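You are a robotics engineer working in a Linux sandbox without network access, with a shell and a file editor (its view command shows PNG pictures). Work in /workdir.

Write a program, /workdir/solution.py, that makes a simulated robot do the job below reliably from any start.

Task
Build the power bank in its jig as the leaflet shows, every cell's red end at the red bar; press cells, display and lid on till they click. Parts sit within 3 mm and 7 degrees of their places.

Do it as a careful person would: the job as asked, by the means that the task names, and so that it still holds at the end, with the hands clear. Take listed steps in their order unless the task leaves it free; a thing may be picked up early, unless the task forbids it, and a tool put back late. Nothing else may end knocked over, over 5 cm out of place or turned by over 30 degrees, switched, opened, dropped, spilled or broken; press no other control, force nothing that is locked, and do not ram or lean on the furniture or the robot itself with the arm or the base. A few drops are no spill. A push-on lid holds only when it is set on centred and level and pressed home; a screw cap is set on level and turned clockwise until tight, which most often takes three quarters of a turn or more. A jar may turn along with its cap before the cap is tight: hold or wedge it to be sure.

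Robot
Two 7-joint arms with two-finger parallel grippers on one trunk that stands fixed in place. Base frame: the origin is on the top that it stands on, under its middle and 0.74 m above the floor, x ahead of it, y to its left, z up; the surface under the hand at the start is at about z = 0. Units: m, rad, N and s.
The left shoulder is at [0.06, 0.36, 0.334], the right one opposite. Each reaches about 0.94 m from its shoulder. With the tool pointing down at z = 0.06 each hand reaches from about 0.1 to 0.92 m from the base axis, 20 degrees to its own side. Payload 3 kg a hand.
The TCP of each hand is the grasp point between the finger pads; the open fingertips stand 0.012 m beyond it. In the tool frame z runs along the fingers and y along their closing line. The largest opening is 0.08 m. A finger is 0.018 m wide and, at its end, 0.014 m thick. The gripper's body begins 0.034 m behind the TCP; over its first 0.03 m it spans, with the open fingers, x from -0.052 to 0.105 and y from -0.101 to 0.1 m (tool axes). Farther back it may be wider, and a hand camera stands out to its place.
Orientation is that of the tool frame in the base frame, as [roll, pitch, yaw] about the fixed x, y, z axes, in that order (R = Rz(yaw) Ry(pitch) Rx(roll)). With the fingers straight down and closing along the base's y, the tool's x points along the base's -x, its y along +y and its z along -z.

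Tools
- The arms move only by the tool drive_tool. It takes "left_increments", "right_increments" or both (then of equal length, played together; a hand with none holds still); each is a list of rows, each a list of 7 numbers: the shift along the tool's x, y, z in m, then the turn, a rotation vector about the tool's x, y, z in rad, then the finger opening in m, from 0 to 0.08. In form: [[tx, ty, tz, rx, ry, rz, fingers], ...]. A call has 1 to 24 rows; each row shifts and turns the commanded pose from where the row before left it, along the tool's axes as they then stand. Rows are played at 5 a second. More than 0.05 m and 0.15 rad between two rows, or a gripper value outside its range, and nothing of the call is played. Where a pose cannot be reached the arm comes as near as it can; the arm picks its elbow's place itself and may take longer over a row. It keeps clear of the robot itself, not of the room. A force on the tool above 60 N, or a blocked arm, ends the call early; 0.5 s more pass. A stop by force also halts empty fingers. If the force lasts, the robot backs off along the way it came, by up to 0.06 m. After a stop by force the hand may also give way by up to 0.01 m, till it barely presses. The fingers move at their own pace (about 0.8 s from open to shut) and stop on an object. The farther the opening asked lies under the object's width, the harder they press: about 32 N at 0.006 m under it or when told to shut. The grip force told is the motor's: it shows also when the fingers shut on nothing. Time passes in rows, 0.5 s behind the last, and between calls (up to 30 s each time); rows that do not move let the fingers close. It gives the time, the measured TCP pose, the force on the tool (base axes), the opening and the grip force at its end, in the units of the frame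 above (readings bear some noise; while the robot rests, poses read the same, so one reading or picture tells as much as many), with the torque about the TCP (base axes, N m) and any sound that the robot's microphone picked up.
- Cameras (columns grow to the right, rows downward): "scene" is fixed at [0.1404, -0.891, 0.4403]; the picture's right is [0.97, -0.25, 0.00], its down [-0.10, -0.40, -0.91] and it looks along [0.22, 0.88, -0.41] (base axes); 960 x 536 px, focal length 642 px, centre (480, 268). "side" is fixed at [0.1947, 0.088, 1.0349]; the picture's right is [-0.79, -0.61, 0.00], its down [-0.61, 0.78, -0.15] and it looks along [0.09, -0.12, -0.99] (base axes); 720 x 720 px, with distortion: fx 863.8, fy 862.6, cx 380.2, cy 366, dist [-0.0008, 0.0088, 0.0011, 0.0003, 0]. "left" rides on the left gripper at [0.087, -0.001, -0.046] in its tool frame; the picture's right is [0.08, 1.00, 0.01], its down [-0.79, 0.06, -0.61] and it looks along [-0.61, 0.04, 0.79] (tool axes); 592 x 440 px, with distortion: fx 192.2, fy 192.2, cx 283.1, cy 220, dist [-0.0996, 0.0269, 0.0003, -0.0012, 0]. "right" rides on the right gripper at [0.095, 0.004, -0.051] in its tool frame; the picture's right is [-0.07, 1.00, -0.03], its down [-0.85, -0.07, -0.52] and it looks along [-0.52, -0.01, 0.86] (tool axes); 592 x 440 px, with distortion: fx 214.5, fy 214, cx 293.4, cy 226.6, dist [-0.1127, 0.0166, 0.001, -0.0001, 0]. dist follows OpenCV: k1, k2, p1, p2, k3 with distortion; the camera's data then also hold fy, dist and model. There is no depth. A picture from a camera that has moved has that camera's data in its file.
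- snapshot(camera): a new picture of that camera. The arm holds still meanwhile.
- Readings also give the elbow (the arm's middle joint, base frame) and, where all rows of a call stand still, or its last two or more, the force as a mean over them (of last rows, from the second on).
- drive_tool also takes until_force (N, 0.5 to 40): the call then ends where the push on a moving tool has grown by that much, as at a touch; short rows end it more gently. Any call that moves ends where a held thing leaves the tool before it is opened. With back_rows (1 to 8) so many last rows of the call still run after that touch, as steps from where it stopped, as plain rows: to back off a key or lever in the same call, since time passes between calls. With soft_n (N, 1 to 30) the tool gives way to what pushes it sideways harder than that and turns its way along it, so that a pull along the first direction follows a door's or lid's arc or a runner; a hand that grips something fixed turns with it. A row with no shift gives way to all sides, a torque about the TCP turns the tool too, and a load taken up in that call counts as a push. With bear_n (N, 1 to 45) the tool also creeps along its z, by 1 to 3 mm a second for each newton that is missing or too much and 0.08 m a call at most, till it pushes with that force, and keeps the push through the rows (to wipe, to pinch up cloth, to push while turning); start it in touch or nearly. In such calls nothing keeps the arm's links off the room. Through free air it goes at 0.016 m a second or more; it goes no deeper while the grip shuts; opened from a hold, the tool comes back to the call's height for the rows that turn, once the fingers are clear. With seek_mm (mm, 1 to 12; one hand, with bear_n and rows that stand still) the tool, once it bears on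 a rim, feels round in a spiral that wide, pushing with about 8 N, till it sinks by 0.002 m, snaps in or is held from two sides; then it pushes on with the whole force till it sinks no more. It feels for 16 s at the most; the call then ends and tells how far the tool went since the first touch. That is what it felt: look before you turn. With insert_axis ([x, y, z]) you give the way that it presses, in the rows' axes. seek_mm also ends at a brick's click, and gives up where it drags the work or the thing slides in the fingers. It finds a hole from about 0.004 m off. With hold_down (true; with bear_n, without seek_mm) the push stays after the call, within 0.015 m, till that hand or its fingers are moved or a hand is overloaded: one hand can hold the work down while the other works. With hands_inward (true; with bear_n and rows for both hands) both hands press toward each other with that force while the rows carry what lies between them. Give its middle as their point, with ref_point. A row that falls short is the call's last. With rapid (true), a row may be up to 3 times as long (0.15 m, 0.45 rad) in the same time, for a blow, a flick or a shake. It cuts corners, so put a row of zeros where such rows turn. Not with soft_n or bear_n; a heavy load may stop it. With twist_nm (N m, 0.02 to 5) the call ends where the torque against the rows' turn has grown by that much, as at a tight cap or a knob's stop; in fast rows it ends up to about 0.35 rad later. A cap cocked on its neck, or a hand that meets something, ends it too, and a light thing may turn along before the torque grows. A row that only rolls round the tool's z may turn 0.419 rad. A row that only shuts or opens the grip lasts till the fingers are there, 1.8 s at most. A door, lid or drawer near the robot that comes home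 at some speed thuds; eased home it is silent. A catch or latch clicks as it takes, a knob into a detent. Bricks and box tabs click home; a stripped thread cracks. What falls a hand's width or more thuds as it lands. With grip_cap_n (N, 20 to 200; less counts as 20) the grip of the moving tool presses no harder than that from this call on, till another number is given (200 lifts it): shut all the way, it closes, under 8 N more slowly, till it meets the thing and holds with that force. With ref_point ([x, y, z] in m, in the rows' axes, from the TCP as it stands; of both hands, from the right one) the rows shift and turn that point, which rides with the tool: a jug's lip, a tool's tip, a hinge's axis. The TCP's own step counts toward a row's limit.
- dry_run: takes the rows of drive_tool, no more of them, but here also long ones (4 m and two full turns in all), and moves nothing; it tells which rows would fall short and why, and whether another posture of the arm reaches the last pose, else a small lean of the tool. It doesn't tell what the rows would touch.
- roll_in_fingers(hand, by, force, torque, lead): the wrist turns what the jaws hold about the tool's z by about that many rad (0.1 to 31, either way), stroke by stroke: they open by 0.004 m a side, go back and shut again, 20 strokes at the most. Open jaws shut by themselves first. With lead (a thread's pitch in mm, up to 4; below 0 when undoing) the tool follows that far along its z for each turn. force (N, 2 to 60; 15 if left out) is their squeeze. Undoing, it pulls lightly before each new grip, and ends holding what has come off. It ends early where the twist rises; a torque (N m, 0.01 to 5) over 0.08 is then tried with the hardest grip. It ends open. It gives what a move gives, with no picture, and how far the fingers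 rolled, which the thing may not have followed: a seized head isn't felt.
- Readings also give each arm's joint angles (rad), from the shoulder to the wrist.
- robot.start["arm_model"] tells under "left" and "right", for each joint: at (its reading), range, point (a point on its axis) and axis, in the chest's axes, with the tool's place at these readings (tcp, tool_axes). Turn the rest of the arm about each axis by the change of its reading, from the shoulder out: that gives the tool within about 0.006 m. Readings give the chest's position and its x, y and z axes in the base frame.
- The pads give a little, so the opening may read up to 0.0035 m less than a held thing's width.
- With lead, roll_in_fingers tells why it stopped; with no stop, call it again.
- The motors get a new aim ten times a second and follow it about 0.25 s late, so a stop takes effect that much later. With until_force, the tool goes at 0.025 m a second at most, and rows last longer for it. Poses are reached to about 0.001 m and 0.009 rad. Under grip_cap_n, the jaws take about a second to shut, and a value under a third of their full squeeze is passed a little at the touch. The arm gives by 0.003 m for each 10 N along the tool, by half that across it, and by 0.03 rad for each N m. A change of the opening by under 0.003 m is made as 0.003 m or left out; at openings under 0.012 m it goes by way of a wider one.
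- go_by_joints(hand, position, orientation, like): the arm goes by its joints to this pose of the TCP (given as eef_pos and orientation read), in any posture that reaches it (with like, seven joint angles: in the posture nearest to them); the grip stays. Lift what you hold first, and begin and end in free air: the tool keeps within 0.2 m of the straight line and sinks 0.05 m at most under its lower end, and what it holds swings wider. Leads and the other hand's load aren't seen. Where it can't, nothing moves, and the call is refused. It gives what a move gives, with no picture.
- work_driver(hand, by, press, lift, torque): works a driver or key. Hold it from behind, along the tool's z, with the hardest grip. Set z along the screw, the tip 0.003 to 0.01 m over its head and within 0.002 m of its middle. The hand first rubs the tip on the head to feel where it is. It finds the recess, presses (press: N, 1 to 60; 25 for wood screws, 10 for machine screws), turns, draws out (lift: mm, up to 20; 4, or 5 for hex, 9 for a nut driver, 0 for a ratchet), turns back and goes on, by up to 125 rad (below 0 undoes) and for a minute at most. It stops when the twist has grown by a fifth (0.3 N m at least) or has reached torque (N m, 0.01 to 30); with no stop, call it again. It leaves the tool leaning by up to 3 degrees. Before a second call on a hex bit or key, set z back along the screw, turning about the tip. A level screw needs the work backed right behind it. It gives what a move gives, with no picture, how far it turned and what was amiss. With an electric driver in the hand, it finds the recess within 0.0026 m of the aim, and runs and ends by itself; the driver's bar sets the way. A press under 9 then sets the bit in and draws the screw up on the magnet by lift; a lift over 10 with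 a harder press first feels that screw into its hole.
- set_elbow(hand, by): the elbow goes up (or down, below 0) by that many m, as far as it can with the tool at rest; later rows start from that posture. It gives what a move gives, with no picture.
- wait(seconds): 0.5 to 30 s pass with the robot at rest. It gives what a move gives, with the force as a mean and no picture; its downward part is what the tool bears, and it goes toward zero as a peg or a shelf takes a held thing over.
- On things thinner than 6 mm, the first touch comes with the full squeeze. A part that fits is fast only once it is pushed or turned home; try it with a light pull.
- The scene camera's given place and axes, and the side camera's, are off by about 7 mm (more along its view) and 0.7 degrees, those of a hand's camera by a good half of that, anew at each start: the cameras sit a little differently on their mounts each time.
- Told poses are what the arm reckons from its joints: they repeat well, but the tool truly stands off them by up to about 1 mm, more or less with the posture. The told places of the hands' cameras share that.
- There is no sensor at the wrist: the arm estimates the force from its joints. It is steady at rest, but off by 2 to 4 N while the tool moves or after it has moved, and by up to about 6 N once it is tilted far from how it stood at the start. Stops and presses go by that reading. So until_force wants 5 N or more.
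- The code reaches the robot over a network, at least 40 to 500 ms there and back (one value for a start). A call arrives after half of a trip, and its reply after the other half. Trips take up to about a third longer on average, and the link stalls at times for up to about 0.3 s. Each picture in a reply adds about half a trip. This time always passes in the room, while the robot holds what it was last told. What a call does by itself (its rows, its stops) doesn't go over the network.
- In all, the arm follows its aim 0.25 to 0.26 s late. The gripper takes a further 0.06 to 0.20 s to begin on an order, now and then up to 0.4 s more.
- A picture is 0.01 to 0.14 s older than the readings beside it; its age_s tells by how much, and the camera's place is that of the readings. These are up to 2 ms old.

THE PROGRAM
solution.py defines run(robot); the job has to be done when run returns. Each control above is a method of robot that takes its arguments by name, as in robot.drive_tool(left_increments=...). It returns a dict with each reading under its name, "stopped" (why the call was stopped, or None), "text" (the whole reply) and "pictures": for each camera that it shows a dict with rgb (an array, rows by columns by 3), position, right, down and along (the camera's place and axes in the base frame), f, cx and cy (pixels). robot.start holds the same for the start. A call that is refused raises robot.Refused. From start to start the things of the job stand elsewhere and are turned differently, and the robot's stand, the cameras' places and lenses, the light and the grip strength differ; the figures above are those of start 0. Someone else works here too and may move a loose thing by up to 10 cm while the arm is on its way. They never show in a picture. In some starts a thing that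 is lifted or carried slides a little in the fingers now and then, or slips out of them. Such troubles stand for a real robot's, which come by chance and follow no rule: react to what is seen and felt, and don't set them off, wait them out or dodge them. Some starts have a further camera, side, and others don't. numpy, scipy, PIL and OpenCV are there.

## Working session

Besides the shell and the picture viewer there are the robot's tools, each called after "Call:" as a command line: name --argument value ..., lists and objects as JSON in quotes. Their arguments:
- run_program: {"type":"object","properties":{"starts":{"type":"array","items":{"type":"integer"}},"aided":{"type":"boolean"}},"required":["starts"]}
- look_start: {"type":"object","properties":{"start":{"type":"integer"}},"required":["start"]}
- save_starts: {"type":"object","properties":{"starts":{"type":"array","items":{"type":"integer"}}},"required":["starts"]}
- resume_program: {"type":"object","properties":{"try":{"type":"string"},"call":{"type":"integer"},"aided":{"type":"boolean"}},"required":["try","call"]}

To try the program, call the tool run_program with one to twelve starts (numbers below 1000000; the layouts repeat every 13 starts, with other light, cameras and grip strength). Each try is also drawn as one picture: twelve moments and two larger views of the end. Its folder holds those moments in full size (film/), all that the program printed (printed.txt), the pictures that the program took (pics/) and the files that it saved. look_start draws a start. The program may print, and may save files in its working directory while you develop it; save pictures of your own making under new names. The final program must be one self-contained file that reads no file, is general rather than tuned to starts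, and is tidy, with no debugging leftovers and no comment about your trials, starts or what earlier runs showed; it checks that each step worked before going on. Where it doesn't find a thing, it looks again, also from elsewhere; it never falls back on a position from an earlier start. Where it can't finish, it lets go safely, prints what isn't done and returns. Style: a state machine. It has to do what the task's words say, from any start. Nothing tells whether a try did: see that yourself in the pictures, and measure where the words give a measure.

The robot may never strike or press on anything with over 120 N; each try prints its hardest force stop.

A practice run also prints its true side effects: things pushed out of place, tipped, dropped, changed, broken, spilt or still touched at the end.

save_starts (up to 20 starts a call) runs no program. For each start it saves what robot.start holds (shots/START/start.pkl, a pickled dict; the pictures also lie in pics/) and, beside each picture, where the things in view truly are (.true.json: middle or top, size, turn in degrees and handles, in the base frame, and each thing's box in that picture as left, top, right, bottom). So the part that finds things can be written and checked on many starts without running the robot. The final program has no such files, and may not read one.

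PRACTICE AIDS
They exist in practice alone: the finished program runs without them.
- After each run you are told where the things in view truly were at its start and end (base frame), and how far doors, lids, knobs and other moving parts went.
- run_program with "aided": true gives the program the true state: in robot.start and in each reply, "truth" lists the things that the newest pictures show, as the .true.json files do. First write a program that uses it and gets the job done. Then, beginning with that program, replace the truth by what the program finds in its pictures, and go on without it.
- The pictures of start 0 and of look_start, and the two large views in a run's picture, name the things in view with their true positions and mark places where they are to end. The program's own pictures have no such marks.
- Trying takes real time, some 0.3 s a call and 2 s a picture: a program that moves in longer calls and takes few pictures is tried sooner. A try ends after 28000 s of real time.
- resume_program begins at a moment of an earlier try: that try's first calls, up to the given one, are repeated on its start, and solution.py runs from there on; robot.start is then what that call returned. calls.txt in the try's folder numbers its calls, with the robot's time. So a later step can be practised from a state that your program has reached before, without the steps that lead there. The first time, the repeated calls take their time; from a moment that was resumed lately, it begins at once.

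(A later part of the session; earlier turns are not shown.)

```bash
cd /workdir && cat src/f_bench.py
```

```text
# ----------------------------------------------------------------------------------------- the bench

KIT = {"lid": 1, "shell": 1, "board": 1, "strap": 1, "cell": 6, "red bar": 1, "black bar": 1, "port plate": 1,
       "display": 1, "reflector": 1, "button": 1}
AMPLE = 9.5     # clearance beyond which more doesn't matter


def skin(boxes, spacing):
    """Points on the faces of boxes."""
    points = []
    for low, high in boxes:
        lines = [np.linspace(a, b, int(np.ceil((b - a) / spacing)) + 1) for a, b in zip(low, high)]
        grid = np.stack(np.meshgrid(*lines), -1).reshape(-1, 3)
        points.append(grid[((grid == low) | (grid == high)).any(1)])
    return np.concatenate(points)


FINGER_SKIN = np.r_[skin(finger_boxes(2)[:2], 2.7), skin(finger_boxes(2)[2:], 5)]
HAND_BOXES = np.array([((-26, -103, -65), (26, 103, -33)), ((-34, -105, -140), (34, 105, -65)),
                       ((-52, -28, -80), (0, 28, -34)), ((0, -12, -95), (80, 12, -50)), ((66, -23, -75), (114, 23, -31)),
                       ((-48, -48, -170), (48, 48, -105)), ((-65, -65, -300), (65, 65, -170))])
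HAND_SKIN = skin(HAND_BOXES, 14)


def hand_points(gap):
    return np.r_[FINGER_SKIN + np.outer(np.sign(FINGER_SKIN[:, 1]), Y) * (gap / 2 - 1), HAND_SKIN]


def hand_at(tool, gap, margin=5):
    """A hand as a thing for the other one to keep off."""
    s = Shape(0)
    for low, high in np.r_[finger_boxes(gap), HAND_BOXES + margin * np.array([[-1], [1]])]:
        s.solid(low, high)
    return Thing("hand", tool, 1, s.done())


class Bench:
    """What is known of the bench: fixtures to keep off, the jig, loose parts and those that are built in."""

    def __init__(self, arms):
        self.level, self.scale, self.jig = -4.0, 1.0, None
        self.fixtures = [Thing("trunk", np.eye(4), 1)] + [Thing("foot", pose(arm.shoulder * (1, 1, 0)), 1) for arm in arms]
        self.loose, self.built = [], []
        self.plan = None    # the last plan of the whole bench
        self.doubted = []   # things that a close look didn't bear out

    @property
    def parts(self):
        return ([self.jig] if self.jig else []) + self.built + self.loose

    def clearance(self, points, without=None, hands=()):
        columns = np.ascontiguousarray(points.T)
        low, high = columns.min(1), columns.max(1)
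        least = min(AMPLE, low[2] - self.level)
        for thing in (*self.fixtures, *(without.besides(self.parts) if without else self.parts), *hands):
            corners, margin = thing.corners(), max(least, 0)
            start, end = corners.min(0) - margin, corners.max(0) + margin
            if (end > low).all() and (start < high).all():
                near = ((columns > start[:, None]) & (columns < end[:, None])).all(0)
                least = thing.distances(points[near]).min(initial=least) if near.any() else least
        return least

    def find_fixtures(self, plan):
        """The leaflet stands at the back, and the bench ends square to it."""
        pattern, yaws = PATTERNS["leaflet"]
        for at, yaw, _ in plan.matches(pattern, 1, yaws, 0.45):
            if at[0] > 330 and abs(at[1]) < 330:
                leaflet = Thing("leaflet", pose((*at[:2], self.level + 2), yaw * Z) @ pose(turn=LEAFLET[2] * X), 1)
                fit(leaflet, plan.views, stiffness((10, 10, 3), (1e-4, 1e-4, 0.03)), reaches=(10, 6, 3))
                row = leaflet.pose @ pose(turn=-LEAFLET[2] * X)
                along = carry(inverse(row), plan.bare_spots(1))[:, 0]
                counts, ends = np.histogram(along, np.arange(300, 900, 5))
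                end = ends[np.argmax(counts <= 0.15 * counts.max())]
                self.fixtures[3:] = [leaflet, Thing("neighbours", row @ pose(end * X), 1)]
                return
        raise Setback("the leaflet isn't in sight")

    def blank_known(self, plan, things):
        leaflet, neighbours = self.fixtures[3:]
        plan.erase(leaflet.place([(side * x, y, 0) for side in (1, -1) for x, y in ((216, -12), (260, 700))]))
        plan.erase(neighbours.place([(x, y, 0) for x in (-8, 900) for y in (-900, 900)]))
        plan.erase(neighbours.place([(x, y, 0) for x in (-WORK_PLACE, -2000) for y in (-900, 900)]), (WHITE, BLACK, BLUE))
        for post in self.fixtures[:3]:
            plan.erase(post.place(np.c_[circle(80), np.zeros(12)]))
        for side in itertools.product((1, -1), repeat=2) if self.jig else ():
            corner = [(x * side[0], y * side[1], 0) for x, y in ((96, 44), (96, 55), (114, 55), (114, 36), (100, 36))]
            plan.erase(self.jig.place(corner), (WHITE,))
        for thing in things:
            plan.erase(thing.corners(1))

    def find_jig(self, plan):
        self.blank_known(plan, ())
        for jig, share in sightings("jig", plan, (0.93, 0.97, 1.01, 1.05, 1.09), self.level, tries=3)[:1]:
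            if share > 0.4:
                self.jig = jig
                self.measure()

    def measure(self):
        self.scale = self.jig.scale
        self.level = self.jig.pose[2, 3] - self.scale * JIG_PLATE[2]

    def rested(self, thing):
        """The thing's pose, levelled and no lower than the bench top."""
        at = levelled(thing)
        foot = carry(at, thing.scale * skin(thing.shape.solids, 1e3))[:, 2].min()
        return raised(at, max(0, self.level - foot))

    def missing(self, kind):
        return KIT[kind] - sum(thing.kind == kind for thing in self.parts)

    def credit(self, thing, views):
        """How well the pictures bear out a newly found thing; 0 if it can't be there or too little of it shows."""
        leaflet, neighbours = self.fixtures[3:5]
        strikes = sum(old.kind == thing.kind and np.linalg.norm(old.middle - thing.middle) < 12
                      and old.upright == thing.upright for old in self.doubted)
        own = thing.kind == "cell" or neighbours.local(thing.middle)[0] > -WORK_PLACE
        printed = leaflet.distances(thing.middle[None])[0] < 6
        points = thing.place(skin(thing.shape.solids, 4))
        gaps = np.min([other.distances(points) for other in self.parts], axis=0)
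        foot = points[:, 2].min() - self.level
        rests = -4 < foot and (foot < 17 or gaps.min() < 4) and np.mean(gaps < -0.5) < 0.15
        near = nearest_views(views, thing.middle)
        share, count = agreement(thing, near, self.parts)
        shows = count > 0.4 * agreement(thing, near)[1] and likeness(thing, near, self.parts) > -0.3
        return share * (strikes < 2 and own and not printed and rests and shows)

    def find_parts(self, plan):
        """Adds those of the missing parts that the plan's pictures show upright and clear of the others."""
        for kind in filter(self.missing, KIT):
            self.blank_known(plan, self.built + self.loose)
            level = self.level + (7 if kind in ("board", "strap") else 4)
            for thing, share in sightings(kind, plan, (self.scale,), level, self.parts, self.missing(kind) + 8):
                if self.missing(kind) and share > 0.25:
                    near = nearest_views(plan.views, thing.middle)
                    slide_lengthwise(thing, near, self.parts)
                    thing.pose = levelled(best_fit([thing], near, self.parts)[0])
                    self.loose += [thing] * int(self.credit(thing, plan.views) > SURE)

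    def find_stray(self, last, views, within):
        """A lost part as the pictures show it, on any face and on top of other things too; None if they don't."""
        plans, rated = [Plan(views, self.level + height) for height in (5, 15, 25, 35)], []
        for plan in plans:
            self.blank_known(plan, [thing for thing in self.parts if thing.kind == last.kind])
        for found in strays(last, plans, within, self.parts):
            found.pose = levelled(found)
            thing = Thing(found.kind, found.pose, found.scale, None if found.upright else FALLEN_SHAPES.get(found.kind))
            if self.credit(thing, views) > SURE:
                squarely = np.abs(thing.pose[2, :3]).max() > 0.999 or abs(thing.pose[2, 2]) < 0.01
                rated.append((evidence(found, nearest_views(views, found.middle), self.parts) * (1 + 0.1 * squarely), thing))
        return max(rated, key=lambda entry: entry[0], default=(0, None))[1]

    def forget_moved(self, views):
        """Strikes off the loose things that the pictures should show and don't."""
        for thing in list(self.loose):
            near = [view for view in nearest_views(views, thing.middle, 3) if unit(view.eye - thing.middle)[2] > 0.8]
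            share, count = agreement(thing, near, self.parts)
            if share < 0.25 and count > 0.7 * agreement(thing, near)[1]:
                self.loose.remove(thing)

    def in_the_way(self, part):
        """The loose things that lie where a part is to come down."""
        points = part.place(skin([(part.shape.low - 3, part.shape.high + (3, 3, 15))], 3))
        points = np.r_[points, part.place(np.c_[(spots := area(*part.shape.high[:2])), np.full(len(spots), 4)])]
        return [thing for thing in self.loose if thing.distances(points).min() < 0]

    def free_places(self, part, suits=bool):
        """Poses, well apart, in which a part can be laid on the bare top and then suits, the handiest first."""
        bare = self.plan.maps[TOP] > 0.5
        footprint = area(*np.maximum(part.scale * part.shape.high[:2] + 8, 28))
        spots, given = self.plan.bare_spots(10), [part.middle]
        cramped = sum(np.maximum(310 - np.linalg.norm(spots - foot.pose[:3, 3], axis=1), 0) for foot in self.fixtures[1:3])
        remote = np.linalg.norm((spots - (330, np.clip(part.middle[1], -250, 250), 0)) * (2, 1, 0), axis=1)
        for spot in spots[np.argsort(remote + 5 * cramped)]:
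            for turn in (0, 0.7, -0.7, 1.4, -1.4) if np.linalg.norm(given - spot, axis=1).min() > 60 else ():
                at = pose((*spot[:2], self.level - part.scale * part.shape.low[2]), (heading(part.pose[:3, 0]) + turn) * Z)
                under = carry(at, np.c_[footprint, np.zeros(len(footprint))])
                if bare[self.plan.index(under[:, :2])].all() and self.clearance(under + 9 * Z, part) > 8 and suits(part.at(at)):
                    given.append(spot)
                    yield at
                    break


# --------------------------------------------------------------------------------- grips and seats

# Where the fingertips end, the line they close along, the part's width there, the room left on each side,
# how much the grip is frowned on, how far the hand may be rolled, and the side of the part that it comes from.
Grip = namedtuple("Grip", "at across width room cost roll side", defaults=[0, 1, Z])
BAR_GRIPS = [Grip((x, 0, BAR[2] - 4.8), Y, 2 * BAR[1], 6, abs(x) / 40) for x in (0, 20, -20, 36, -36, 54, -54)]
GRIPS = {
    "shell": [Grip((bay_x(3), 0, 6.5), X, PITCH + 2 * RIB[0], 1.8)],
    "red bar": BAR_GRIPS,
    "black bar": BAR_GRIPS,
    "board": [Grip((13, np.mean(SOCKET[2:4]), 5.0), Y, SOCKET[3] - SOCKET[2] + 2 * SOCKET[4], 3)],
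    "port plate": [Grip((0, 0, PLATE[2] - 4.8), X, 2 * PLATE[0], 6, roll=0.12),
                   Grip((0, 0, PLATE[2] - 6), Y, 2 * PLATE[1], 4, 3, roll=0)],
    "cell": [Grip((0, 0, z), Y, 2 * CELL[1], 4, z / 6) for z in (1.5, 4)]
            + [Grip((0, y, -3), X, 2 * CELL[0], 3, 1.2 + abs(y) / 40) for y in (0, 14, -14, 26, -26)],
    "strap": [Grip((x, 0, z), Y, 2 * STRAP[1], 3, abs(x) / 40 + z + 0.8) for x in (0, 20, -20) for z in (-0.8, 0.9)],
    "button": [Grip((0, 0, BUTTON[1] - depth), Y, 2 * BUTTON[0], room, 5.8 - depth) for depth, room in ((5.8, 3), (4.2, 3), (2.6, 2))],
    "reflector": [Grip((0, 0, REFLECTOR[1] - depth), Y, 2 * REFLECTOR[0], room, 8 - 2 * depth) for depth, room in ((4, 3), (2.3, 2))],
    "display": [Grip((0, 0, DISPLAY[2] - 3), Y, 2 * DISPLAY[1], 3), Grip((0, 0, DISPLAY[2] - 4), X, 2 * DISPLAY[0], 3, 0.5),
                Grip((0, 0, DISPLAY[2] - 2), Y, 2 * DISPLAY[1], 2, 4)],
    "lid": [Grip((0, 0, HANDLE[3] - depth), Y, 2 * HANDLE[2], room, 4 - depth) for depth, room in ((4, 6), (0, 4))],
}
# Grips on parts that have fallen over. They leave the top free for the other hand.
RESCUE_BAR = [Grip((x, 0.35 * way, BAR[2] / 2), Z, BAR[2], 3, abs(abs(x) - 45) / 10, 0, way * Y)
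              for way in (1, -1) for x in (45, -45, 58, -58, 30, -30)]
RESCUE_GRIPS = {
    "red bar": RESCUE_BAR,
    "black bar": RESCUE_BAR,
    "port plate": [Grip((0.35 * way, 0, z), Y, 2 * PLATE[1], 3, (4 - z) / 7, 0, way * X) for way in (1, -1) for z in (4, -2)],
    "button": [Grip((-2.5, 0, -2.5), Y, 2 * BUTTON[0], 3, side=X), Grip((0, 0, 5), Y, 2 * BUTTON[0], 3, side=-Z)],
    "reflector": [Grip((-3, 0, -4.5), Y, 2 * REFLECTOR[0], 3, side=X), Grip((0, 0, 4), Y, 2 * REFLECTOR[0], 3, side=-Z)],
    "display": [Grip((way * (DISPLAY[0] - 6), 0, -4.5), Y, 2 * DISPLAY[1], 3, side=way * X) for way in (1, -1)]
               + [Grip((0, way * (DISPLAY[1] - 7), -4.5), X, 2 * DISPLAY[0], 3, side=way * Y) for way in (1, -1)]
               + [Grip((0, 0, 4), Y, 2 * DISPLAY[1], 3, side=-Z), Grip((0, 0, 4), X, 2 * DISPLAY[0], 3, side=-Z)],
}
# Turns about the tool's x and y, and how far off the middle the part lies till the fingers close and sweep it there.
LEANS = [(0, 0, 0), (0, 0.2, 0), (0, 0.35, 0), (0, 0.5, 0), (0.12, 0, 0), (0, 0.62, 0), (0, 0.75, 0), (0.2, 0, 0),
         (0.28, 0, 0), (0.35, 0, 0), (0.42, 0, 0)]
ROUGH_LEANS = LEANS + [(0, pitch, sweep) for pitch in (0, 0.5, 0.75, 0.85) for sweep in (14, -14, 28, -28)]
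SQUARE_LEANS = [lean for lean in LEANS if lean[0] == 0]
STABLE = [kind for kind in KIT if kind not in ("red bar", "black bar", "port plate")]   # these stand on the bare top

# Turns that leave a part as it was.
SPINS = [pose(turn=turn * Z) for turn in turns(360, 15)]
SAME = {"cell": [pose(turn=turn * Y) for turn in (0, 0.3, -0.3, 0.6, -0.6, 0.9, -0.9)], "button": SPINS,
        "reflector": SPINS, "strap": SPINS[::12], "display": SPINS[::12]}

# A part, the part it sits in and where, how far above its seat it can first touch, and how far above it may end.
Step = namedtuple("Step", "kind base at entry slack")
STEPS = [Step("shell", "jig", (0, 0, 0), 7, 2.5),
         Step("red bar", "shell", (BAYS_X, 34.1, SHELL[4]), 11, 5.5),
         Step("black bar", "shell", (BAYS_X, -34.1, SHELL[4]), 11, 5.5),
         Step("board", "shell", (66.5, 0, LEDGE[4]), 6, 2.3),
         Step("port plate", "shell", (90.2, 0, SHELL[4]), 11, 5.5),
         *[Step("cell", "shell", (bay_x(bay), 0, SHELL[4] + CELL[0]), 17, 4.5) for bay in range(6)],
         Step("strap", "shell", (BAYS_X, 0, SHELL[4] + 2 * CELL[0]), 3, 1.5),
         Step("display", "board", (*DISPLAY_AT, BOARD[2]), 3, 1.5),
         Step("reflector", "board", (*LAMP_AT, BOARD[2]), 3, 1.7),
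         Step("button", "board", (*SWITCH_AT, SWITCH[1]), 6, 2.2),
         Step("lid", "shell", (0, 0, SHELL[2]), 15, 2.8)]
# Where the parts that click home are pressed, and with what gap between the fingers.
PRESSES = {"cell": [((0, 0, CELL[0]), 22)], "display": [((0, 0, DISPLAY[2]), 0)],
           "lid": [((0, 0, HANDLE[4]), 0), ((-68, 0, LID[2]), 40), ((68, 0, LID[2]), 52)]}
CELL_REST = 6.0     # how far above its seat a cell lies till it is pressed
LET_GO = 2.0        # how far each finger opens to leave a part

# A way to move a part: the tool's poses at both ends, the part's pose in the tool's axes,
# and how far above its seat the fingers have to let go.
Move = namedtuple("Move", "cost arm grip pick place hold drop")


def tool_in(grip, scale, flip, roll, pitch, sweep):
    """The tool's pose in the axes of the gripped part. The more it leans, the nearer to their corner the pads grip."""
    pivot = pose(scale * np.array(grip.at) + 3 * grip.side)
    pivot[:3, :3] = np.c_[np.cross(grip.side, flip * grip.across), flip * grip.across, -grip.side]
    return pivot @ pose(turn=(roll, pitch, 0)) @ pose((6 * pitch, sweep, 3 - TIP))


def opening_for(grip, scale):
    return min(scale * grip.width + 2 * grip.room, WIDEST)


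def moves(bench, arms, part, seat, leans=LEANS, grips=None, hands=()):
    """Ways to take a part, to a seat if one is given, with the hand clear of everything else; the more upright ones first."""
    def at_pick(tool, grip):
        points = hand_points(opening_for(grip, part.scale))
        room = min(bench.clearance(carry(backed(tool, back), points), part, hands) for back in (0, 12))
        room = room if room < 0.8 or part.distances(carry(tool, points)).min() > 0.3 else 0
        return (np.inf if room < 0.8 else 0.3 * max(0, 1 - room / 4)), 0

    def at_seat(tool, grip):
        points = carry(tool, hand_points(part.scale * grip.width + LET_GO))
        drop, most = (CELL_REST, 11) if part.kind == "cell" else (0, 2)
        while drop < most and (room := bench.clearance(points + drop * Z, part)) < 0.1:
            drop += max(0.1 - room, 0.2, drop / 12)
        return (np.inf if drop >= most else 0.1 * drop), drop

    def options(at, tool, grip, judge):
        found = {arm: [] for arm in arms}
        for same in SAME.get(part.kind, SPINS[:1]):
            placed = at @ same @ tool
            strains = {arm: arm.strain(placed) for arm in arms}
            cost, drop = judge(placed, grip) if min(strains.values()) < 1 else (np.inf, 0)
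            for arm in arms:
                if strains[arm] < 1 and cost < np.inf:
                    found[arm].append((cost + strains[arm] + 2 * angle_between(placed[:3, 2], -Z), placed, drop))
        return {arm: sorted(entries, key=lambda entry: entry[0]) for arm, entries in found.items()}

    known = {}
    for rank, (roll, pitch, sweep) in enumerate(leans):
        found = []
        usable = [grip._replace(room=grip.room + abs(sweep)) for grip in grips or GRIPS[part.kind] if roll <= grip.roll]
        for grip, flip, sign in itertools.product(usable, (1, -1), (1, -1) if roll or pitch else (1,)):
            picks = options(part.pose, tool_in(grip, part.scale, flip, sign * roll, sign * pitch, sweep), grip, at_pick)
            if any(picks.values()):
                square = tool_in(grip, part.scale, flip, 0, sign * pitch, 0)
                places = picks if seat is None else known.get(square.tobytes()) or options(seat, square, grip, at_seat)
                known[square.tobytes()] = places
                for arm in arms:
                    cost = rank + grip.cost + max(0, -arm.side * part.middle[1]) / 150
                    found += [Move(cost + first + second, arm, grip, pick, place, inverse(square), drop)
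                              for first, pick, _ in picks[arm][:6] for second, place, drop in places[arm][:1]]
        yield from sorted(found, key=lambda move: move.cost)[:10]


def meeting_pose(bench, giver, grip):
    """Where a fallen part is held out: with the gripped side toward its own arm and the top toward the other."""
    outward, up = unit(grip.side - Z), X if grip.side[2] else unit(grip.side + Z)
    at = pose((380, 0, bench.level + (200 if grip.side[2] else 130)))
    at[:3, :3] = np.c_[giver.side * Y, Z, giver.side * X] @ np.array([outward, up, np.cross(outward, up)])
    return at


def takeovers(bench, taker, part, seat, offer, margin=5):
    """Ways to take a part on to its seat from the hand that holds it out."""
    return moves(bench, [taker], part, seat, SQUARE_LEANS, hands=[hand_at(offer.place, part.scale * offer.grip.width, margin)])


def rescues(bench, arms, part, seat):
    """Ways to pick up a fallen part and to hold it out so that the other hand can take it, the best first."""
    found = []
    for arm, grip in itertools.product(arms, RESCUE_GRIPS[part.kind]):
        if part.pose[2, :3] @ grip.side > 0.3:
            found += itertools.islice(moves(bench, [arm], part, meeting_pose(bench, arm, grip), ROUGH_LEANS, [grip]), 6)
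    rated = []
    for offer in sorted(found, key=lambda move: move.cost)[:14]:
        onward = takeovers(bench, arms[offer.arm is arms[0]], part.at(offer.place @ offer.hold), seat, offer, 7.5)
        rated += [offer._replace(cost=offer.cost + move.cost) for move in itertools.islice(onward, 1)]
    yield from sorted(rated, key=lambda move: move.cost)
```

```bash
cd /workdir && cat src/e_arm.py; cat dev/L.sh dev/F.sh; cat dev/hook.py
```

```text
# ------------------------------------------------------------------------------------------ the arms

DOWN = pose(turn=np.pi * Y)     # fingers down, camera toward the robot
TIP = 12.0                      # from the TCP to the fingertips
WIDEST = 80.0
WRIST_MIDDLE, WRIST_RANGE = 0.785, 2.86
WRIST_BACK, WRIST_ASIDE = 207.0, 88.0
PLAIN_POSTURE = np.array([0.3, -0.7, 0, 2.7, 0, 1.14, 0])
TOUCH = 6.0                     # N


def tool_pose(at, yaw=0.0, pitch=0.0):
    return pose(at, yaw * Z) @ DOWN @ pose(turn=pitch * Y)


def backed(tool, by):
    return tool @ pose(-by * Z)


class Setback(Exception):
    """Something didn't go as planned; the step is taken up again from a fresh look."""


class Arm:
    def __init__(self, robot, name):
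        start = robot.start
        chest = pose(1000 * np.array(start["chest position"]))
        chest[:3, :3] = np.array(start["chest axes"]).T
        self.robot, self.name, self.rig = robot, name, Rig(start["arm_model"][name], chest)
        self.clicked = False
        self.read(start)
        self.aim, self.opening = self.told, min(self.gap, WIDEST)
        self.shoulder = self.rig.chain(self.joints)[1][1]
        self.side = np.sign(self.shoulder[1])
        self.looks = 0
        self.view(start["pictures"][name])

    def read(self, reply):
        def reading(key):
            return np.array(reply[f"{self.name}_{key}"], float)

        self.told = pose(1000 * reading("eef_pos"), Rotation.from_euler("xyz", reading("orientation")).as_rotvec())
        self.joints, self.force, self.gap = reading("joint angles"), reading("wrist_force"), 1000 * reading("finger_gap")
        self.text = reply.get("text", "")
        self.stopped = reply.get("stopped") or ("out of reach" if "out of reach" in self.text else None)
        self.clicked |= any(sound in str(reply.get("heard")) for sound in ("snap", "click"))

    @property
    def pose(self):
        return self.rig.true_pose(self.told, self.joints)

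    def grips(self, width):
        return max(0.3, width - 4) < self.gap < width + 2.5

    @property
    def twisted(self):
        elbow_axis = self.rig.chain(self.joints)[0][3]
        return np.abs(self.joints[[0, 2, 4]]).max() > 1.6 or abs(elbow_axis[2]) > 0.45

    def tool_at(self, joints):
        return self.rig.chain(joints)[2] @ inverse(self.rig.chain(self.joints)[2]) @ self.told

    def back_to_plain(self, step):
        """Postures, at most a step apart, that lead from this one to the plain one."""
        return np.linspace(self.joints, PLAIN_POSTURE, int(np.abs(self.joints - PLAIN_POSTURE).max() / step) + 3)

    def take_postures(self, postures):
        for joints in postures:
            tool = self.tool_at(joints)
            self.read(self.robot.go_by_joints(hand=self.name, position=(tool[:3, 3] / 1000).tolist(), like=joints.tolist(),
                                              orientation=Rotation.from_matrix(tool[:3, :3]).as_euler("xyz").tolist()))
            self.aim = self.told
            if self.stopped:
                raise Setback(f"the {self.name} arm was stopped: {self.stopped}")

    def view(self, picture):
        """The camera's place is told more finely than the tool's, so the offset between the two is averaged."""
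        view = View(picture, self.rig, self.joints, self.gap)
        self.looks += 1
        self.rig.camera = nudged(self.rig.camera, difference(inverse(self.told) @ view.told, self.rig.camera) / self.looks)
        return view

    def look(self):
        return self.view(self.robot.snapshot(camera=self.name)["pictures"][self.name])

    def eye_at(self, place, yaw, pitch, distance=0):
        """The tool pose from which the camera faces a place at this distance."""
        camera = tool_pose((0, 0, 0), yaw, pitch) @ self.rig.camera
        return tool_pose(place - carry(camera, distance * Z), yaw, pitch)

    def easy_yaw(self, at):
        """The yaw at which the wrist is in the middle of its range."""
        return heading(at - self.shoulder) - self.side * WRIST_MIDDLE

    def coordinates(self, tool):
        """A tool pose as place, lean and the yaw to which the wrist has to be wound."""
        lean = turn_between(-Z, tool[:3, 2])
        easy = self.easy_yaw(tool[:3, 3])
        return np.r_[tool[:3, 3], lean, easy + wrapped(heading(-(pose(turn=-lean) @ tool)[:3, 0]) - easy)]

    def span(self, tool):
        """How far the wrist is from the shoulder with the elbow at the top."""
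        x, y, z = (backed(tool, WRIST_BACK)[:3, 3] - self.shoulder) @ tool[:3, :3]
        return np.hypot(np.hypot(x, y) - WRIST_ASIDE, z)

    def strain(self, tool):
        """How awkward a pose is for the arm; over 1 it is out of the question."""
        wound = abs(self.coordinates(tool)[6] - self.easy_yaw(tool[:3, 3])) / (WRIST_RANGE - 0.25)
        return max(wound, abs(self.span(tool) - 445) / 260, (50 - self.side * tool[1, 3]) / 320) ** 3

    def between(self, start, stops, stride, turn=0.14):
        """Poses that lead from start through the stops, at most stride and turn apart."""
        poses = []
        for a, b in itertools.pairwise(map(self.coordinates, [start, *stops])):
            way = b - a
            count = max(np.linalg.norm(way[:3]) / stride, (np.linalg.norm(way[3:6]) + abs(way[6])) / turn)
            for at in np.linspace(a, b, int(np.ceil(count - 1e-6)) + 1)[1:]:
                poses.append(pose(at[:3], at[3:6]) @ tool_pose((0, 0, 0), at[6]))
        return poses

    def rows(self, poses):
        """The rows that lead through the poses, rounded as the robot rounds them, and where they end."""
        rows, aim = [], self.aim
        for target in poses:
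            row = np.r_[difference(inverse(aim) @ target, np.eye(4)), self.opening]
            rows.append((row / (1000, 1000, 1000, 1, 1, 1, 1000)).round(4).tolist())
            aim = aim @ pose(1000 * np.array(rows[-1][:3]), rows[-1][3:6])
        return {f"{self.name}_increments": rows}, aim

    def reaches(self, *stops):
        poses = self.between(self.aim, stops, 900, 2.0) or [self.aim]
        return not any("fall short" in key for key in self.robot.dry_run(**self.rows(poses[:24])[0]))

    def feel(self, *stops, stride=45, opening=None, rest=0, **options):
        """Drives through the stops and rests for so many rows. Returns why it was stopped, if it was."""
        if opening is not None:
            self.opening = float(np.clip(opening, 0, WIDEST))
        poses = self.between(self.aim, stops, stride)
        poses += [stops[-1] if stops else self.aim] * max(rest, not poses)
        for first in range(0, len(poses), 24):
            rows, self.aim = self.rows(poses[first:first + 24])
            self.read(self.robot.drive_tool(**rows, **options))
            if "on the row's line" in self.text:
                way = unit(poses[-1][:3, 3] - poses[0][:3, 3])
                self.aim = pose(way * dot(way, difference(self.pose, self.aim)[:3])) @ self.aim
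            elif self.stopped or "bear_n" in options:
                self.aim = self.pose
            if self.stopped:
                break
        return self.stopped

    def drive(self, *stops, **options):
        if self.feel(*stops, **options):
            raise Setback(f"the {self.name} arm was stopped: {self.stopped}")

    def home_in(self, target, points, tolerance, tries=4):
        """Comes down on a pose till these points of the tool are within tolerance of their places, seen from above.

        The arm leaves out tiny steps, so each try starts with a hop.
        """
        for attempt in range(tries):
            self.drive(nudged(target, np.array([0, 0, 5, 0, 0, 0.025])), raised(target, 2.5), target, rest=1)
            off = np.linalg.norm((carry(self.pose, points) - carry(target, points))[:, :2], axis=1).max()
            self.aim = nudged(self.aim, difference(self.pose, target) * (1 if off > 0.8 else 0.5))
            if off < tolerance:
                return
        if off > 2:
            raise Setback(f"the {self.name} arm doesn't get to its place")
#!/bin/bash
# L.sh run 'from-regex' nlines
sed -n "/$2/,\$p" /workdir/runs/$1/log.txt | grep -v " dry " | sed -e 's/; the commanded pose is now the measured one//' -e 's/  */ /g' -e 's/\[ /[/g' | cut -c1-${4:-150} | head -${3:-40}
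#!/bin/bash
sed -e 's/; the commanded pose is now the measured one//' -e 's/(1 is at the shoulder)//' -e 's/hand would fall short//' -e 's/another posture of the arm reaches the last pose/OTHER/' -e 's/  */ /g' -e 's/\[ /[/g' | cut -c1-${1:-170}


# ======================================================================= DEV ONLY
import time, pickle, os, copy, traceback, faulthandler, resource
np.set_printoptions(precision=2, suppress=True, linewidth=220)
_LOG=None; _T0=time.time()
_print=print
def log(*a): _print(*a,file=_LOG,flush=True)
def print(*a):
    if not a[0].startswith('Setback'): _print(' '.join(a)[:40])
def show(T): return np.r_[T[:3,3],Rotation.from_matrix(T[:3,:3]).as_euler('xyz',degrees=True)]
def dshow(a,b):
    d=difference(inverse(b)@a,np.eye(4)); return np.r_[d[:3],np.degrees(d[3:])]
DROPS={}; _RNG=None
def _sabotage(k):
    j=_JOB
    if _STATE!='bring' or j.aside is not None or j.pecks or j.hold is None or not DROPS.get(j.part.kind) or len(next(v for x,v in k.items() if x.endswith('increments')))<5: return False
    DROPS[j.part.kind]-=1; return True
def SETUP(job): pass
class Proxy:
    def __init__(s,r): s.r=r; s.start=r.start; s.Refused=r.Refused; s.n=0; s.truth=None; s.t={}
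    def __getattr__(s,name):
        def call(**k):
            if name=='drive_tool' and _sabotage(k):
                key=next(x for x in k if x.endswith('increments')); rows=k[key]; i=_RNG.integers(1,len(rows)); rows=[list(x) for x in rows[:i+3]]
                for x in rows[i:]: x[6]=min(.08,_JOB.width/1000+.012)
                s.r.drive_tool(**{key:rows}); r=dict(s.r.drive_tool(**{key:[[0]*7]*3})); s.n+=2; r['stopped']='SABOTAGE: the held thing left the tool'
                log(f'    [{s.n}] sabotage left the tool at',np.round(1000*np.array(r[key.replace('increments','eef_pos')]))); return r
            t=time.time(); s.n+=1; r=getattr(s.r,name)(**k); s.t[name]=s.t.get(name,0)+time.time()-t
            if r.get('truth'): s.truth=r['truth']
            if name=='drive_tool':
                extra=[l for l in r['text'].split('\n') if not l.startswith(('left_','right_','chest','clock','left joints','right joints'))]
                extra=[l for l in extra if 'as much as was asked' not in l and not l.startswith('stops so far')]
                if extra: log(f'    [{s.n}]',' / '.join(extra)[:400])
            if name=='go_by_joints' and s.t.get('gj')!=s.n-1: log(f'    [{s.n}] unwind from',np.array(k['like']))
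            if name=='go_by_joints': s.t['gj']=s.n
            if name=='dry_run':
                bad=[f'{k}: {v}' for k,v in r.items() if 'fall short' in k]
                if bad and s.t.setdefault('bad',0)<60: s.t['bad']+=1; log(f'    [{s.n}] dry',bad[0][:200])
            return r
        return call
def _wrap(cls,name,after):
    f=getattr(cls,name)
    def g(self,*a,**k): return after(f,self,*a,**k)
    g.__name__=name; setattr(cls,name,g)
def _thing(t): return (t.kind,t.pose.copy(),t.scale)
def _unthing(kind,at,scale): return Thing(kind,at,scale,None if at[2,2]>.85 else FALLEN_SHAPES.get(kind))
def _stray(f,b,last,views,within):
    t0=time.process_time(); t=f(b,last,views,within); tr=_JOB.robot.truth or []
    c=[(np.round(1000*np.array(x['centre'])),x['tilt']) for x in tr if KIND.get(x['name'])==last.kind and all(u.kind!=last.kind or np.linalg.norm(u.middle-1000*np.array(x['centre']))>8 for u in b.parts)]
    log(f'    stray {last.kind} [{views[0].n}] within {within}:',t and t.middle,t and f'tilt {np.degrees(np.arccos(t.pose[2,2].clip(-1,1))):.0f} share {agreement(t,nearest_views(views,t.middle),b.parts)[0]:.2f}','TRUE',*[f'{a} {b}' for a,b in c],f'{time.process_time()-t0:.0f}s'); return t
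def _take(f,j,move,hand):
    log('    take',move.arm.name,f'grip {move.grip.width:.0f} at {move.grip.at[0]:.0f} cost {move.cost:.1f}',move.arm.coordinates(move.pick)); h=f(j,move,hand); log('    taken',dshow(h,move.hold),f'gap {move.arm.gap:.1f}',move.arm.force); return h
def _look(f,arm):
    r=arm.robot.snapshot(camera=arm.name); p=r['pictures'][arm.name]; v=arm.view(p); v.n=arm.robot.n; j=_JOB; _LAST[:]=_LAST[-3:]+[v]
    q={k:x for k,x in p.items() if k!='rgb'}; q['png']=cv2.imencode('.png',p['rgb'])[1]
    pickle.dump(dict(pic=q,hand=arm.name,q=arm.joints,gap=arm.gap,n=v.n,state=_STATE,kind=j.part.kind if j.part else None,step=len(STEPS)-len(j.steps),hold=j.hold,truth=r.get('truth'),
        rig=(arm.rig.error,arm.rig.camera,arm.rig.balance),things=[_thing(t) for t in j.bench.parts],part=j.part and _thing(j.part)),_VIEWS); _VIEWS.flush()
    if j.hold is not None and r.get('truth'):
        t=j.part.at(v.tool@j.hold); c=[x for x in r['truth'] if KIND.get(x['name'])==t.kind]
        if c:
            x=min(c,key=lambda x:np.linalg.norm(1000*np.array(x['centre'])-t.middle)); d=1000*np.array(x['centre'])-t.middle
            if np.abs(d).max()>1.6 or (x['tilt']>1 and t.kind!='cell'): log(f'    [{v.n}] TRUTH off',d@v.tool[:3,:3],'tilt',x['tilt'])
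    return v
KIND={'power bank shell':'shell','red contact bar':'red bar','black contact bar':'black bar','power bank board':'board','port plate':'port plate','cell strap':'strap','lamp reflector':'reflector','power button':'button','round cell':'cell','charge display':'display','power bank lid':'lid'}
_wrap(Arm,'look',_look); _wrap(Bench,'find_stray',_stray); _wrap(Job,'take_over',_take)
def _feel(f,arm,*stops,**k):
    r=f(arm,*stops,**k)
    if 'until_force' in k or 'bear_n' in k or (_STATE=='press' and k.get('stride',9)<2):
        log(f'    [{arm.robot.n}] {"seek" if "bear_n" in k else "feel"}',difference(arm.pose,raised(_JOB.seated_tool,_JOB.move.drop) if _STATE=='insert' else stops[-1])[:3],f'z {arm.pose[2,3]:.2f} F',arm.force,f'gap {arm.gap:.2f}')
    return r
_wrap(Arm,'feel',_feel)
def _home(f,arm,T,*a,**k):
    n=arm.robot.n; f(arm,T,*a,**k); log('    home',arm.robot.n-n,difference(arm.pose,T)*(1,1,1,1e3,1e3,1e3))
_wrap(Arm,'home_in',_home)
def _sight(f,j,part,views,*a,**k):
    p=part.pose; r=f(j,part,views,*a,**k); log('    sight',[v.n for v in views],dshow(part.pose,p),np.array([agreement(part,[v],j.bench.parts)[0] for v in views]),f'foot {part.corners()[:,2].min()-j.bench.level:.2f}'); return r
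_wrap(Job,'sight',_sight)
def _refit(f,j,views,*a,**k):
    B=[t for t in j.bench.built if t.kind in('shell','board')]; P=[t.pose for t in B]; r=f(j,views,*a,**k)
    if B: log('    base',[v.n for v in views],*[x for t,p in zip(B,P) for x in (dshow(t.pose,p)[[0,1,5]],round(agreement(t,views,j.bench.parts)[0],2))])
_wrap(Job,'refit_assembly',_refit)
def _inseat(f,j,part):
    r=f(j,part)
    if _STATE=='check': log('    verdict',r,np.array(j.off_seat(part)),'felt',j.felt_home,f'share {agreement(part,_LAST[-2:],j.bench.parts)[0]:.2f}')
    return r
_wrap(Job,'in_seat',_inseat); _LAST=[]
def _save(job):
    b=job.bench
    pickle.dump(dict(level=b.level,scale=b.scale,jig=_thing(b.jig),fixtures=[_thing(t) for t in b.fixtures],loose=[_thing(t) for t in b.loose],built=[_thing(t) for t in b.built],left=len(job.steps),arm=job.arms.index(job.arm),
        arms=[({k:v for k,v in vars(a).items() if k not in('robot','rig')},vars(a.rig)) for a in job.arms],n=job.robot.n,low=b.plan.low,top=b.plan.maps[TOP].astype(np.float16)),open(f'state{job.robot.n}.pkl','wb'))
def _load(robot,path):
    d=pickle.load(open(path,'rb')); arms=iter(d['arms']); init=Arm.__init__
    def fake(a,robot,name):
        av,rv=next(arms); vars(a).update(av); a.robot=robot; a.rig=Rig(None,None); vars(a.rig).update(rv)
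    Arm.__init__=fake; job=Job(robot); Arm.__init__=init; b=job.bench
    b.level,b.scale,b.jig=d['level'],d['scale'],Thing(*d['jig'])
    for k in('fixtures','loose','built'): setattr(b,k,[_unthing(*t) for t in d[k]])
    b.plan=Plan.__new__(Plan); vars(b.plan).update(maps={TOP:d['top'].astype(np.float32)},low=d.get('low',np.array(PLAN_LOW)),size=d['top'].shape,level=b.level+10,views=[])
    job.steps=STEPS[len(STEPS)-d['left']:]; job.arm=job.arms[d['arm']]; robot.n=d['n']
    return job
def run(robot):
    global _LOG,_VIEWS,_JOB,_STATE,_RNG
    _RNG=np.random.default_rng(int(sum(p['rgb'].sum() for p in robot.start.get('pictures',{}).values())))
    _LOG=open('log.txt','w'); _VIEWS=open('views.pkl','wb'); robot=Proxy(robot); faulthandler.enable(_LOG)
    job=_JOB=Job(robot) if not RESUME else _load(robot,RESUME)
    pickle.dump({a.name:(a.rig.model,a.rig.chest) for a in job.arms},open('rigs.pkl','wb'))
    def state(f,j):
        global _STATE
        _STATE=f.__name__
        if _STATE=='next_step' and j.bench.jig:
            _save(j); log(f'== step {len(STEPS)-len(j.steps)} {j.steps[0].kind if j.steps else ""} call {robot.n} t {time.time()-_T0:.0f} cpu {time.process_time():.0f} mb {resource.getrusage(0).ru_maxrss//1024}')
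            if len(STEPS)-len(j.steps)>=UNTIL: return None
        h=j.hold
        try: r=f(j)
        except (Setback,robot.Refused) as e: log(f'  !! {_STATE} [{robot.n}]',e); raise
        if _STATE=='survey':
            log(f'  scale {j.bench.scale:.4f} level {j.bench.level:.2f}','missing',[k for k in KIT if j.bench.missing(k)],[(t.kind,t.pose[:2,3].round()) for t in j.bench.fixtures[3:]],show(j.bench.jig.pose))
        elif _STATE=='approach' and j.move: log('  approach',j.arm.name,f'grip {j.move.grip.width:.0f} at {j.move.grip.at[0]:.0f} cost {j.move.cost:.1f} drop {j.move.drop:.1f}',j.move.pick[:3,3].round(),j.arm.coordinates(j.move.pick)[[3,4,6]],j.arm.coordinates(j.move.place)[[3,4,6]])
        elif _STATE=='grasp' and j.hold is not None: log('  grasp',f'gap-width {j.arm.gap-j.part.scale*j.move.grip.width:.2f} hold',show(DOWN@j.hold))
        elif h is not None and j.hold is not None and h is not j.hold: log(' ',_STATE,'hold change',difference(j.hold,h)*(1,1,1,57.3,57.3,57.3))
        elif _STATE not in('next_step','insert','press','check','start'): log(' ',_STATE,'->',r and r.__name__)
        return r
    names=[n for n in list(vars(Job))]; names=names[names.index('start'):]
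    for n in names:
        if not n.startswith('_'): _wrap(Job,n,state)
    if RESUME: job.start=job.next_step
    SETUP(job)
    try: job.run()
    except Exception: log(traceback.format_exc()); raise
    finally: log('END left',len(job.steps),'calls',robot.n,f't {time.time()-_T0:.0f}',{k:round(v) for k,v in robot.t.items()})
```

```bash
cd /workdir && sed -n '/== step 14/,$p' runs/022_start71/log.txt | dev/F.sh 190 | head -130
```

```text
== step 14 button call 697 t 1189 cpu 67 mb 281
 make_room -> approach
 sight [701, 704] [-1.4 -1.86 -0.27 0. 0. -2.84] [0. 0.3] foot -0.00
 sight [701, 704, 707] [0.79 1.43 -0. -0. 0. -0.74] [0. 0.54 0.68] foot -0.00
 home 1 [0.52 0.07 -0.17 0.24 2.65 -0.21]
 approach right grip 11 at 0 cost 30.2 drop 0.0 [167. -426. 11.] [-0.15 0.84 0.18] [-0.82 -0.23 1.85]
 [709] feel [0.98 0.05 -0.09] z 10.69 F [-0.4 0.4 -0.6] gap 73.80
 grasp gap-width -0.87 hold [12.83 -0. -16.86 -0. -48.78 0. ]
 [713] feel [0.11 0.13 -0.34] z 46.44 F [-0.6 0. -0.9] gap 10.50
 [714] feel [0.59 0.23 -0.35] z 66.42 F [-0.8 0.5 -1.4] gap 10.50
 [715] feel [0.26 -0.47 0.14] z 86.89 F [-1.8 -0.1 -2.3] gap 10.50
 [716] feel [0.34 0.02 -0.16] z 106.57 F [-2.3 0.4 -1.3] gap 10.50
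 [717] feel [0.52 0.12 -0.26] z 126.46 F [-0.1 0.7 -0.2] gap 10.50
 [718] unwind from [-0.95 -0.53 1.2 2.89 0.35 1.27 -0.42]
 !! bring [725] the right hand has no clear way
 recover -> bring
 [728] unwind from [0. -0.56 0. 2.58 0. 1.12 -0. ]
 !! bring [729] the right hand has no clear way
 recover -> bring
 [732] unwind from [0. -0.56 0. 2.58 0. 1.12 -0. ]
 !! bring [733] the right hand has no clear way
 recover -> bring
 bring hold change [-0.55 0.09 -0. 0. 0. 0.01]
 [742] feel [1.23 -0.13 9.78] z 18.96 F [-1. -2. 4.1] gap 10.20
 lay_aside -> next_step
== step 14 button call 744 t 1268 cpu 80 mb 281
 [745] unwind from [-0.12 0.26 0.1 2.61 -1.54 0.88 -0.22]
 sight [758, 762] [-0.66 1. -1.96 -0.08 1.18 0. ] [0. 0.] foot 5.74
 !! approach [762] the button isn't where it was
 recover -> next_step
== step 14 button call 764 t 1289 cpu 81 mb 281
 stray button [767] within 190: None None TRUE [452. -438. 96.] 27 2s
 search -> search_widely
 [777] unwind from [1.33 0.59 -1.21 2.66 0.58 0.61 -1.6 ]
 stray button [789] within inf: None None TRUE [372. -451. 367.] 51 8s
 search_widely -> make_room
 make_room -> approach
 sight [836, 839] [0.2 -0.53 0.21 -0.29 -0.01 0.13] [0.79 0.8 ] foot 0.00
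 sight [836, 839, 842] [0.06 0. -0.02 0.09 -0.02 0.01] [0.8 0.81 0.74] foot 0.00
 home 2 [0.34 -0.24 0.12 2.29 0.72 3.7 ]
 approach right grip 14 at 0 cost 2.3 drop 0.0 [374. -397. 26.] [-0.19 -0.02 1.23] [-0.19 0.06 1.24]
 [845] feel [-0.5 -0.09 -0.63] z 25.57 F [1.3 0.2 -2. ] gap 26.40
 grasp gap-width -0.02 hold [5.2 0. -28.93 0. -11.79 -0. ]
 bring hold change [-0.43 0.13 0. -0. -0. 0.21]
 [854] feel [0.3 -0.33 2.36] z 19.83 F [-0.3 -0.6 1.8] gap 14.30
 lay_aside -> next_step
== step 14 button call 856 t 1398 cpu 93 mb 281
 stray button [859] within 190: [328.95 -317.08 0.14] tilt 90 share 0.97 TRUE [329. -317. 0.] 90 5s
 stray button [871] within 25: [328.9 -316.98 -0. ] tilt 90 share 0.84 TRUE [329. -317. 0.] 90 5s
 search -> next_step
== step 14 button call 880 t 1430 cpu 104 mb 281
 [885] dry right : row 2, 3 (row 2: the arm would meet the robot's body; short by 0.002 m and 0.157 rad; OTHER)
 sight [884, 889] [-0.05 -0.02 0.22 0.59 -0. -0. ] [0.96 0.96] foot 4.45
 [890] dry right : row 5 (row 5: joint 4, 7 at its end ; short by 0.032 m and 0.0 rad; OTHER)
 [891] dry right : row 6 (row 6: joint 4 at its end ; short by 0.012 m and 0.0 rad; OTHER)
 [892] dry right : row 6 (row 6: joint 4 at its end ; short by 0.006 m and 0.0 rad; OTHER)
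 [893] unwind from [0.14 -0.03 -0. 2.89 0.91 0.54 0.3 ]
 [900] dry right : row 3 (row 3: joint 4, 7 at its end ; short by 0.032 m and 0.0 rad; OTHER)
 [901] dry right : row 5 (row 5: joint 4, 7 at its end ; short by 0.032 m and 0.0 rad; OTHER)
 [902] dry right : row 4 (row 4: joint 4 at its end ; short by 0.006 m and 0.0 rad; OTHER)
 !! approach [902] the right hand has no clear way
 recover -> next_step
== step 14 button call 904 t 1476 cpu 124 mb 281
 [909] dry right : row 2, 3 (row 2: the arm would meet the robot's body; short by 0.002 m and 0.209 rad; OTHER)
 sight [908, 913] [-0.03 -0. -0.23 -0.95 -0. 0. ] [0.96 0.9 ] foot 4.42
 sight [908, 913, 917] [-0.08 0.05 0.03 0.24 0. -0. ] [0.96 0.9 0.82] foot 4.34
 home 2 [-0.39 0.33 -0.2 1.95 4.19 0.75]
 approach right grip 11 at -2 cost 7.1 drop 0.0 [337. -312. 9.] [-0.25 -0.08 3.45] [0.77 0.29 1.68]
 [920] feel [-0.14 1.12 3.42] z 12.31 F [0.4 0.1 0.1] gap 18.30
 !! grasp [920] the button has something beside it that the fingers met
 recover -> next_step
== step 14 button call 922 t 1525 cpu 143 mb 281
 stray button [925] within 190: [329.06 -316.97 0.18] tilt 90 share 0.89 TRUE [329. -317. 0.] 90 8s
 [935] unwind from [1.78 0.77 -1.35 2.75 0.78 0.96 -1.24]
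 stray button [948] within 25: [329.59 -316.69 0.19] tilt 90 share 0.84 TRUE [329. -317. 0.] 90 5s
 search -> next_step
== step 14 button call 957 t 1568 cpu 157 mb 281
 sight [961, 964] [0.05 0.25 -0.49 1.37 0. 0. ] [0.92 0.79] foot 4.74
 sight [961, 964, 967] [0.33 -0.06 0.06 -0.36 -0. -0. ] [0.92 0.82 0.74] foot 5.06
 home 1 [0. 0.65 0.14 2. -1.03 -1.69]
 approach right grip 11 at -2 cost 6.3 drop 0.0 [320. -320. 10.] [0. -0. 0.32] [0.77 0.29 1.68]
 [969] feel [0.41 1.04 0.08] z 10.01 F [-0.1 -0.5 -0.9] gap 18.30
 grasp gap-width -1.17 hold [1.88 0. -9.57 -180. -89.88 0. ]
 bring -> hand_over
 [975] TRUTH off [0.34 -0.12 -1.53] tilt 135
 take left grip 11 at 0 cost 5.1 [379.48 16.86 134.73 -0.79 -0. 0. -1.05]
 [980] TRUTH off [8.33 -5.63 107.24] tilt 135
 [982] TRUTH off [9.34 -5.74 52.3 ] tilt 135
 [984] TRUTH off [9.03 -5.78 19.23] tilt 135
 [986] feel [4.92 2.02 -0.58] z 135.05 F [0.9 1.4 3.4] gap 15.20
 !! hand_over [991] the other hand didn't close on the button
 [994] unwind from [2.24 -0.68 -1.66 2.59 0.5 0.32 -1.57]
 recover -> bring
 bring -> hand_over
 [1010] TRUTH off [0.94 -0.4 -1.26] tilt 135
 take left grip 11 at 0 cost 3.7 [378.31 15.82 136.25 -0.79 0. 0. -1.57]
 [1015] TRUTH off [5.75 -4.09 105.05] tilt 134
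 [1017] TRUTH off [6.56 -4.74 51.07] tilt 134
 [1019] TRUTH off [6.5 -4.37 17.64] tilt 134
 [1021] feel [4.68 2.66 -0.57] z 136.43 F [-1.5 3.1 3.3] gap 17.40
 !! hand_over [1026] the other hand didn't close on the button
 recover -> bring
 bring -> hand_over
 [1031] TRUTH off [1.1 -0.4 -0.98] tilt 135
 take left grip 11 at 0 cost 3.6 [378.39 15.73 136.55 -0.79 0. 0. -1.57]
 [1036] TRUTH off [6.18 -4.65 105.1 ] tilt 135
 [1038] TRUTH off [7.31 -4.4 51.73] tilt 135
 [1040] TRUTH off [7.23 -4.31 17.97] tilt 135
 [1042] feel [4.47 2.48 -0.21] z 137.12 F [2.6 2.2 3. ] gap 17.00
 !! hand_over [1047] the other hand didn't close on the button
 recover -> bring
 [1053] TRUTH off [0.29 -0.47 -0.94] tilt 89
 bring hold change [-0.01 0. -0. -0. -0. -0. ]
 [1055] feel [-1.25 0.42 1.19] z 9.12 F [-0.8 0.5 -0.3] gap 9.90
 lay_aside -> next_step
== step 14 button call 1057 t 1733 cpu 178 mb 281
 [1058] feel [-1.73 0.32 -0.58] z 50.55 F [-0.9 1.6 -2.9] gap 14.90
 [1059] unwind from [1.73 0.4 -1.12 2.91 1.39 0.53 -1.03]
 [1070] dry right : row 1 (row 1: joint 4 at its end ; short by 0.062 m and 0.07 rad; OTHER)
 sight [1074, 1077] [0.5 0.34 0.25 1.55 0.13 -0.21] [0.85 0.84] foot 4.55
 sight [1074, 1077, 1080] [0.38 -0.22 0.04 -0.9 -0. -0. ] [0.85 0.84 0.77] foot 4.94
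 home 2 [-0.45 -0.41 -0.34 0.2 -3.83 1.18]
 approach right grip 11 at -2 cost 6.4 drop 0.0 [318. -320. 10.] [0.07 -0.19 0.33] [0.97 0.3 1.66]
 [1083] feel [0.3 0.07 0.46] z 10.32 F [-1. 1.1 -0.7] gap 18.00
 grasp gap-width -0.87 hold [0.77 -0. -10.36 180. -78.26 -0. ]
 bring -> hand_over
 [1089] TRUTH off [0.47 0.26 -0.04] tilt 135
 take left grip 11 at 0 cost 2.0 [380.24 14.9 133.94 -0.79 -0. 0. -2.88]
 [1094] TRUTH off [4.34 0.14 102.13] tilt 135
 [1096] TRUTH off [4.13 0.33 46.72] tilt 135
```

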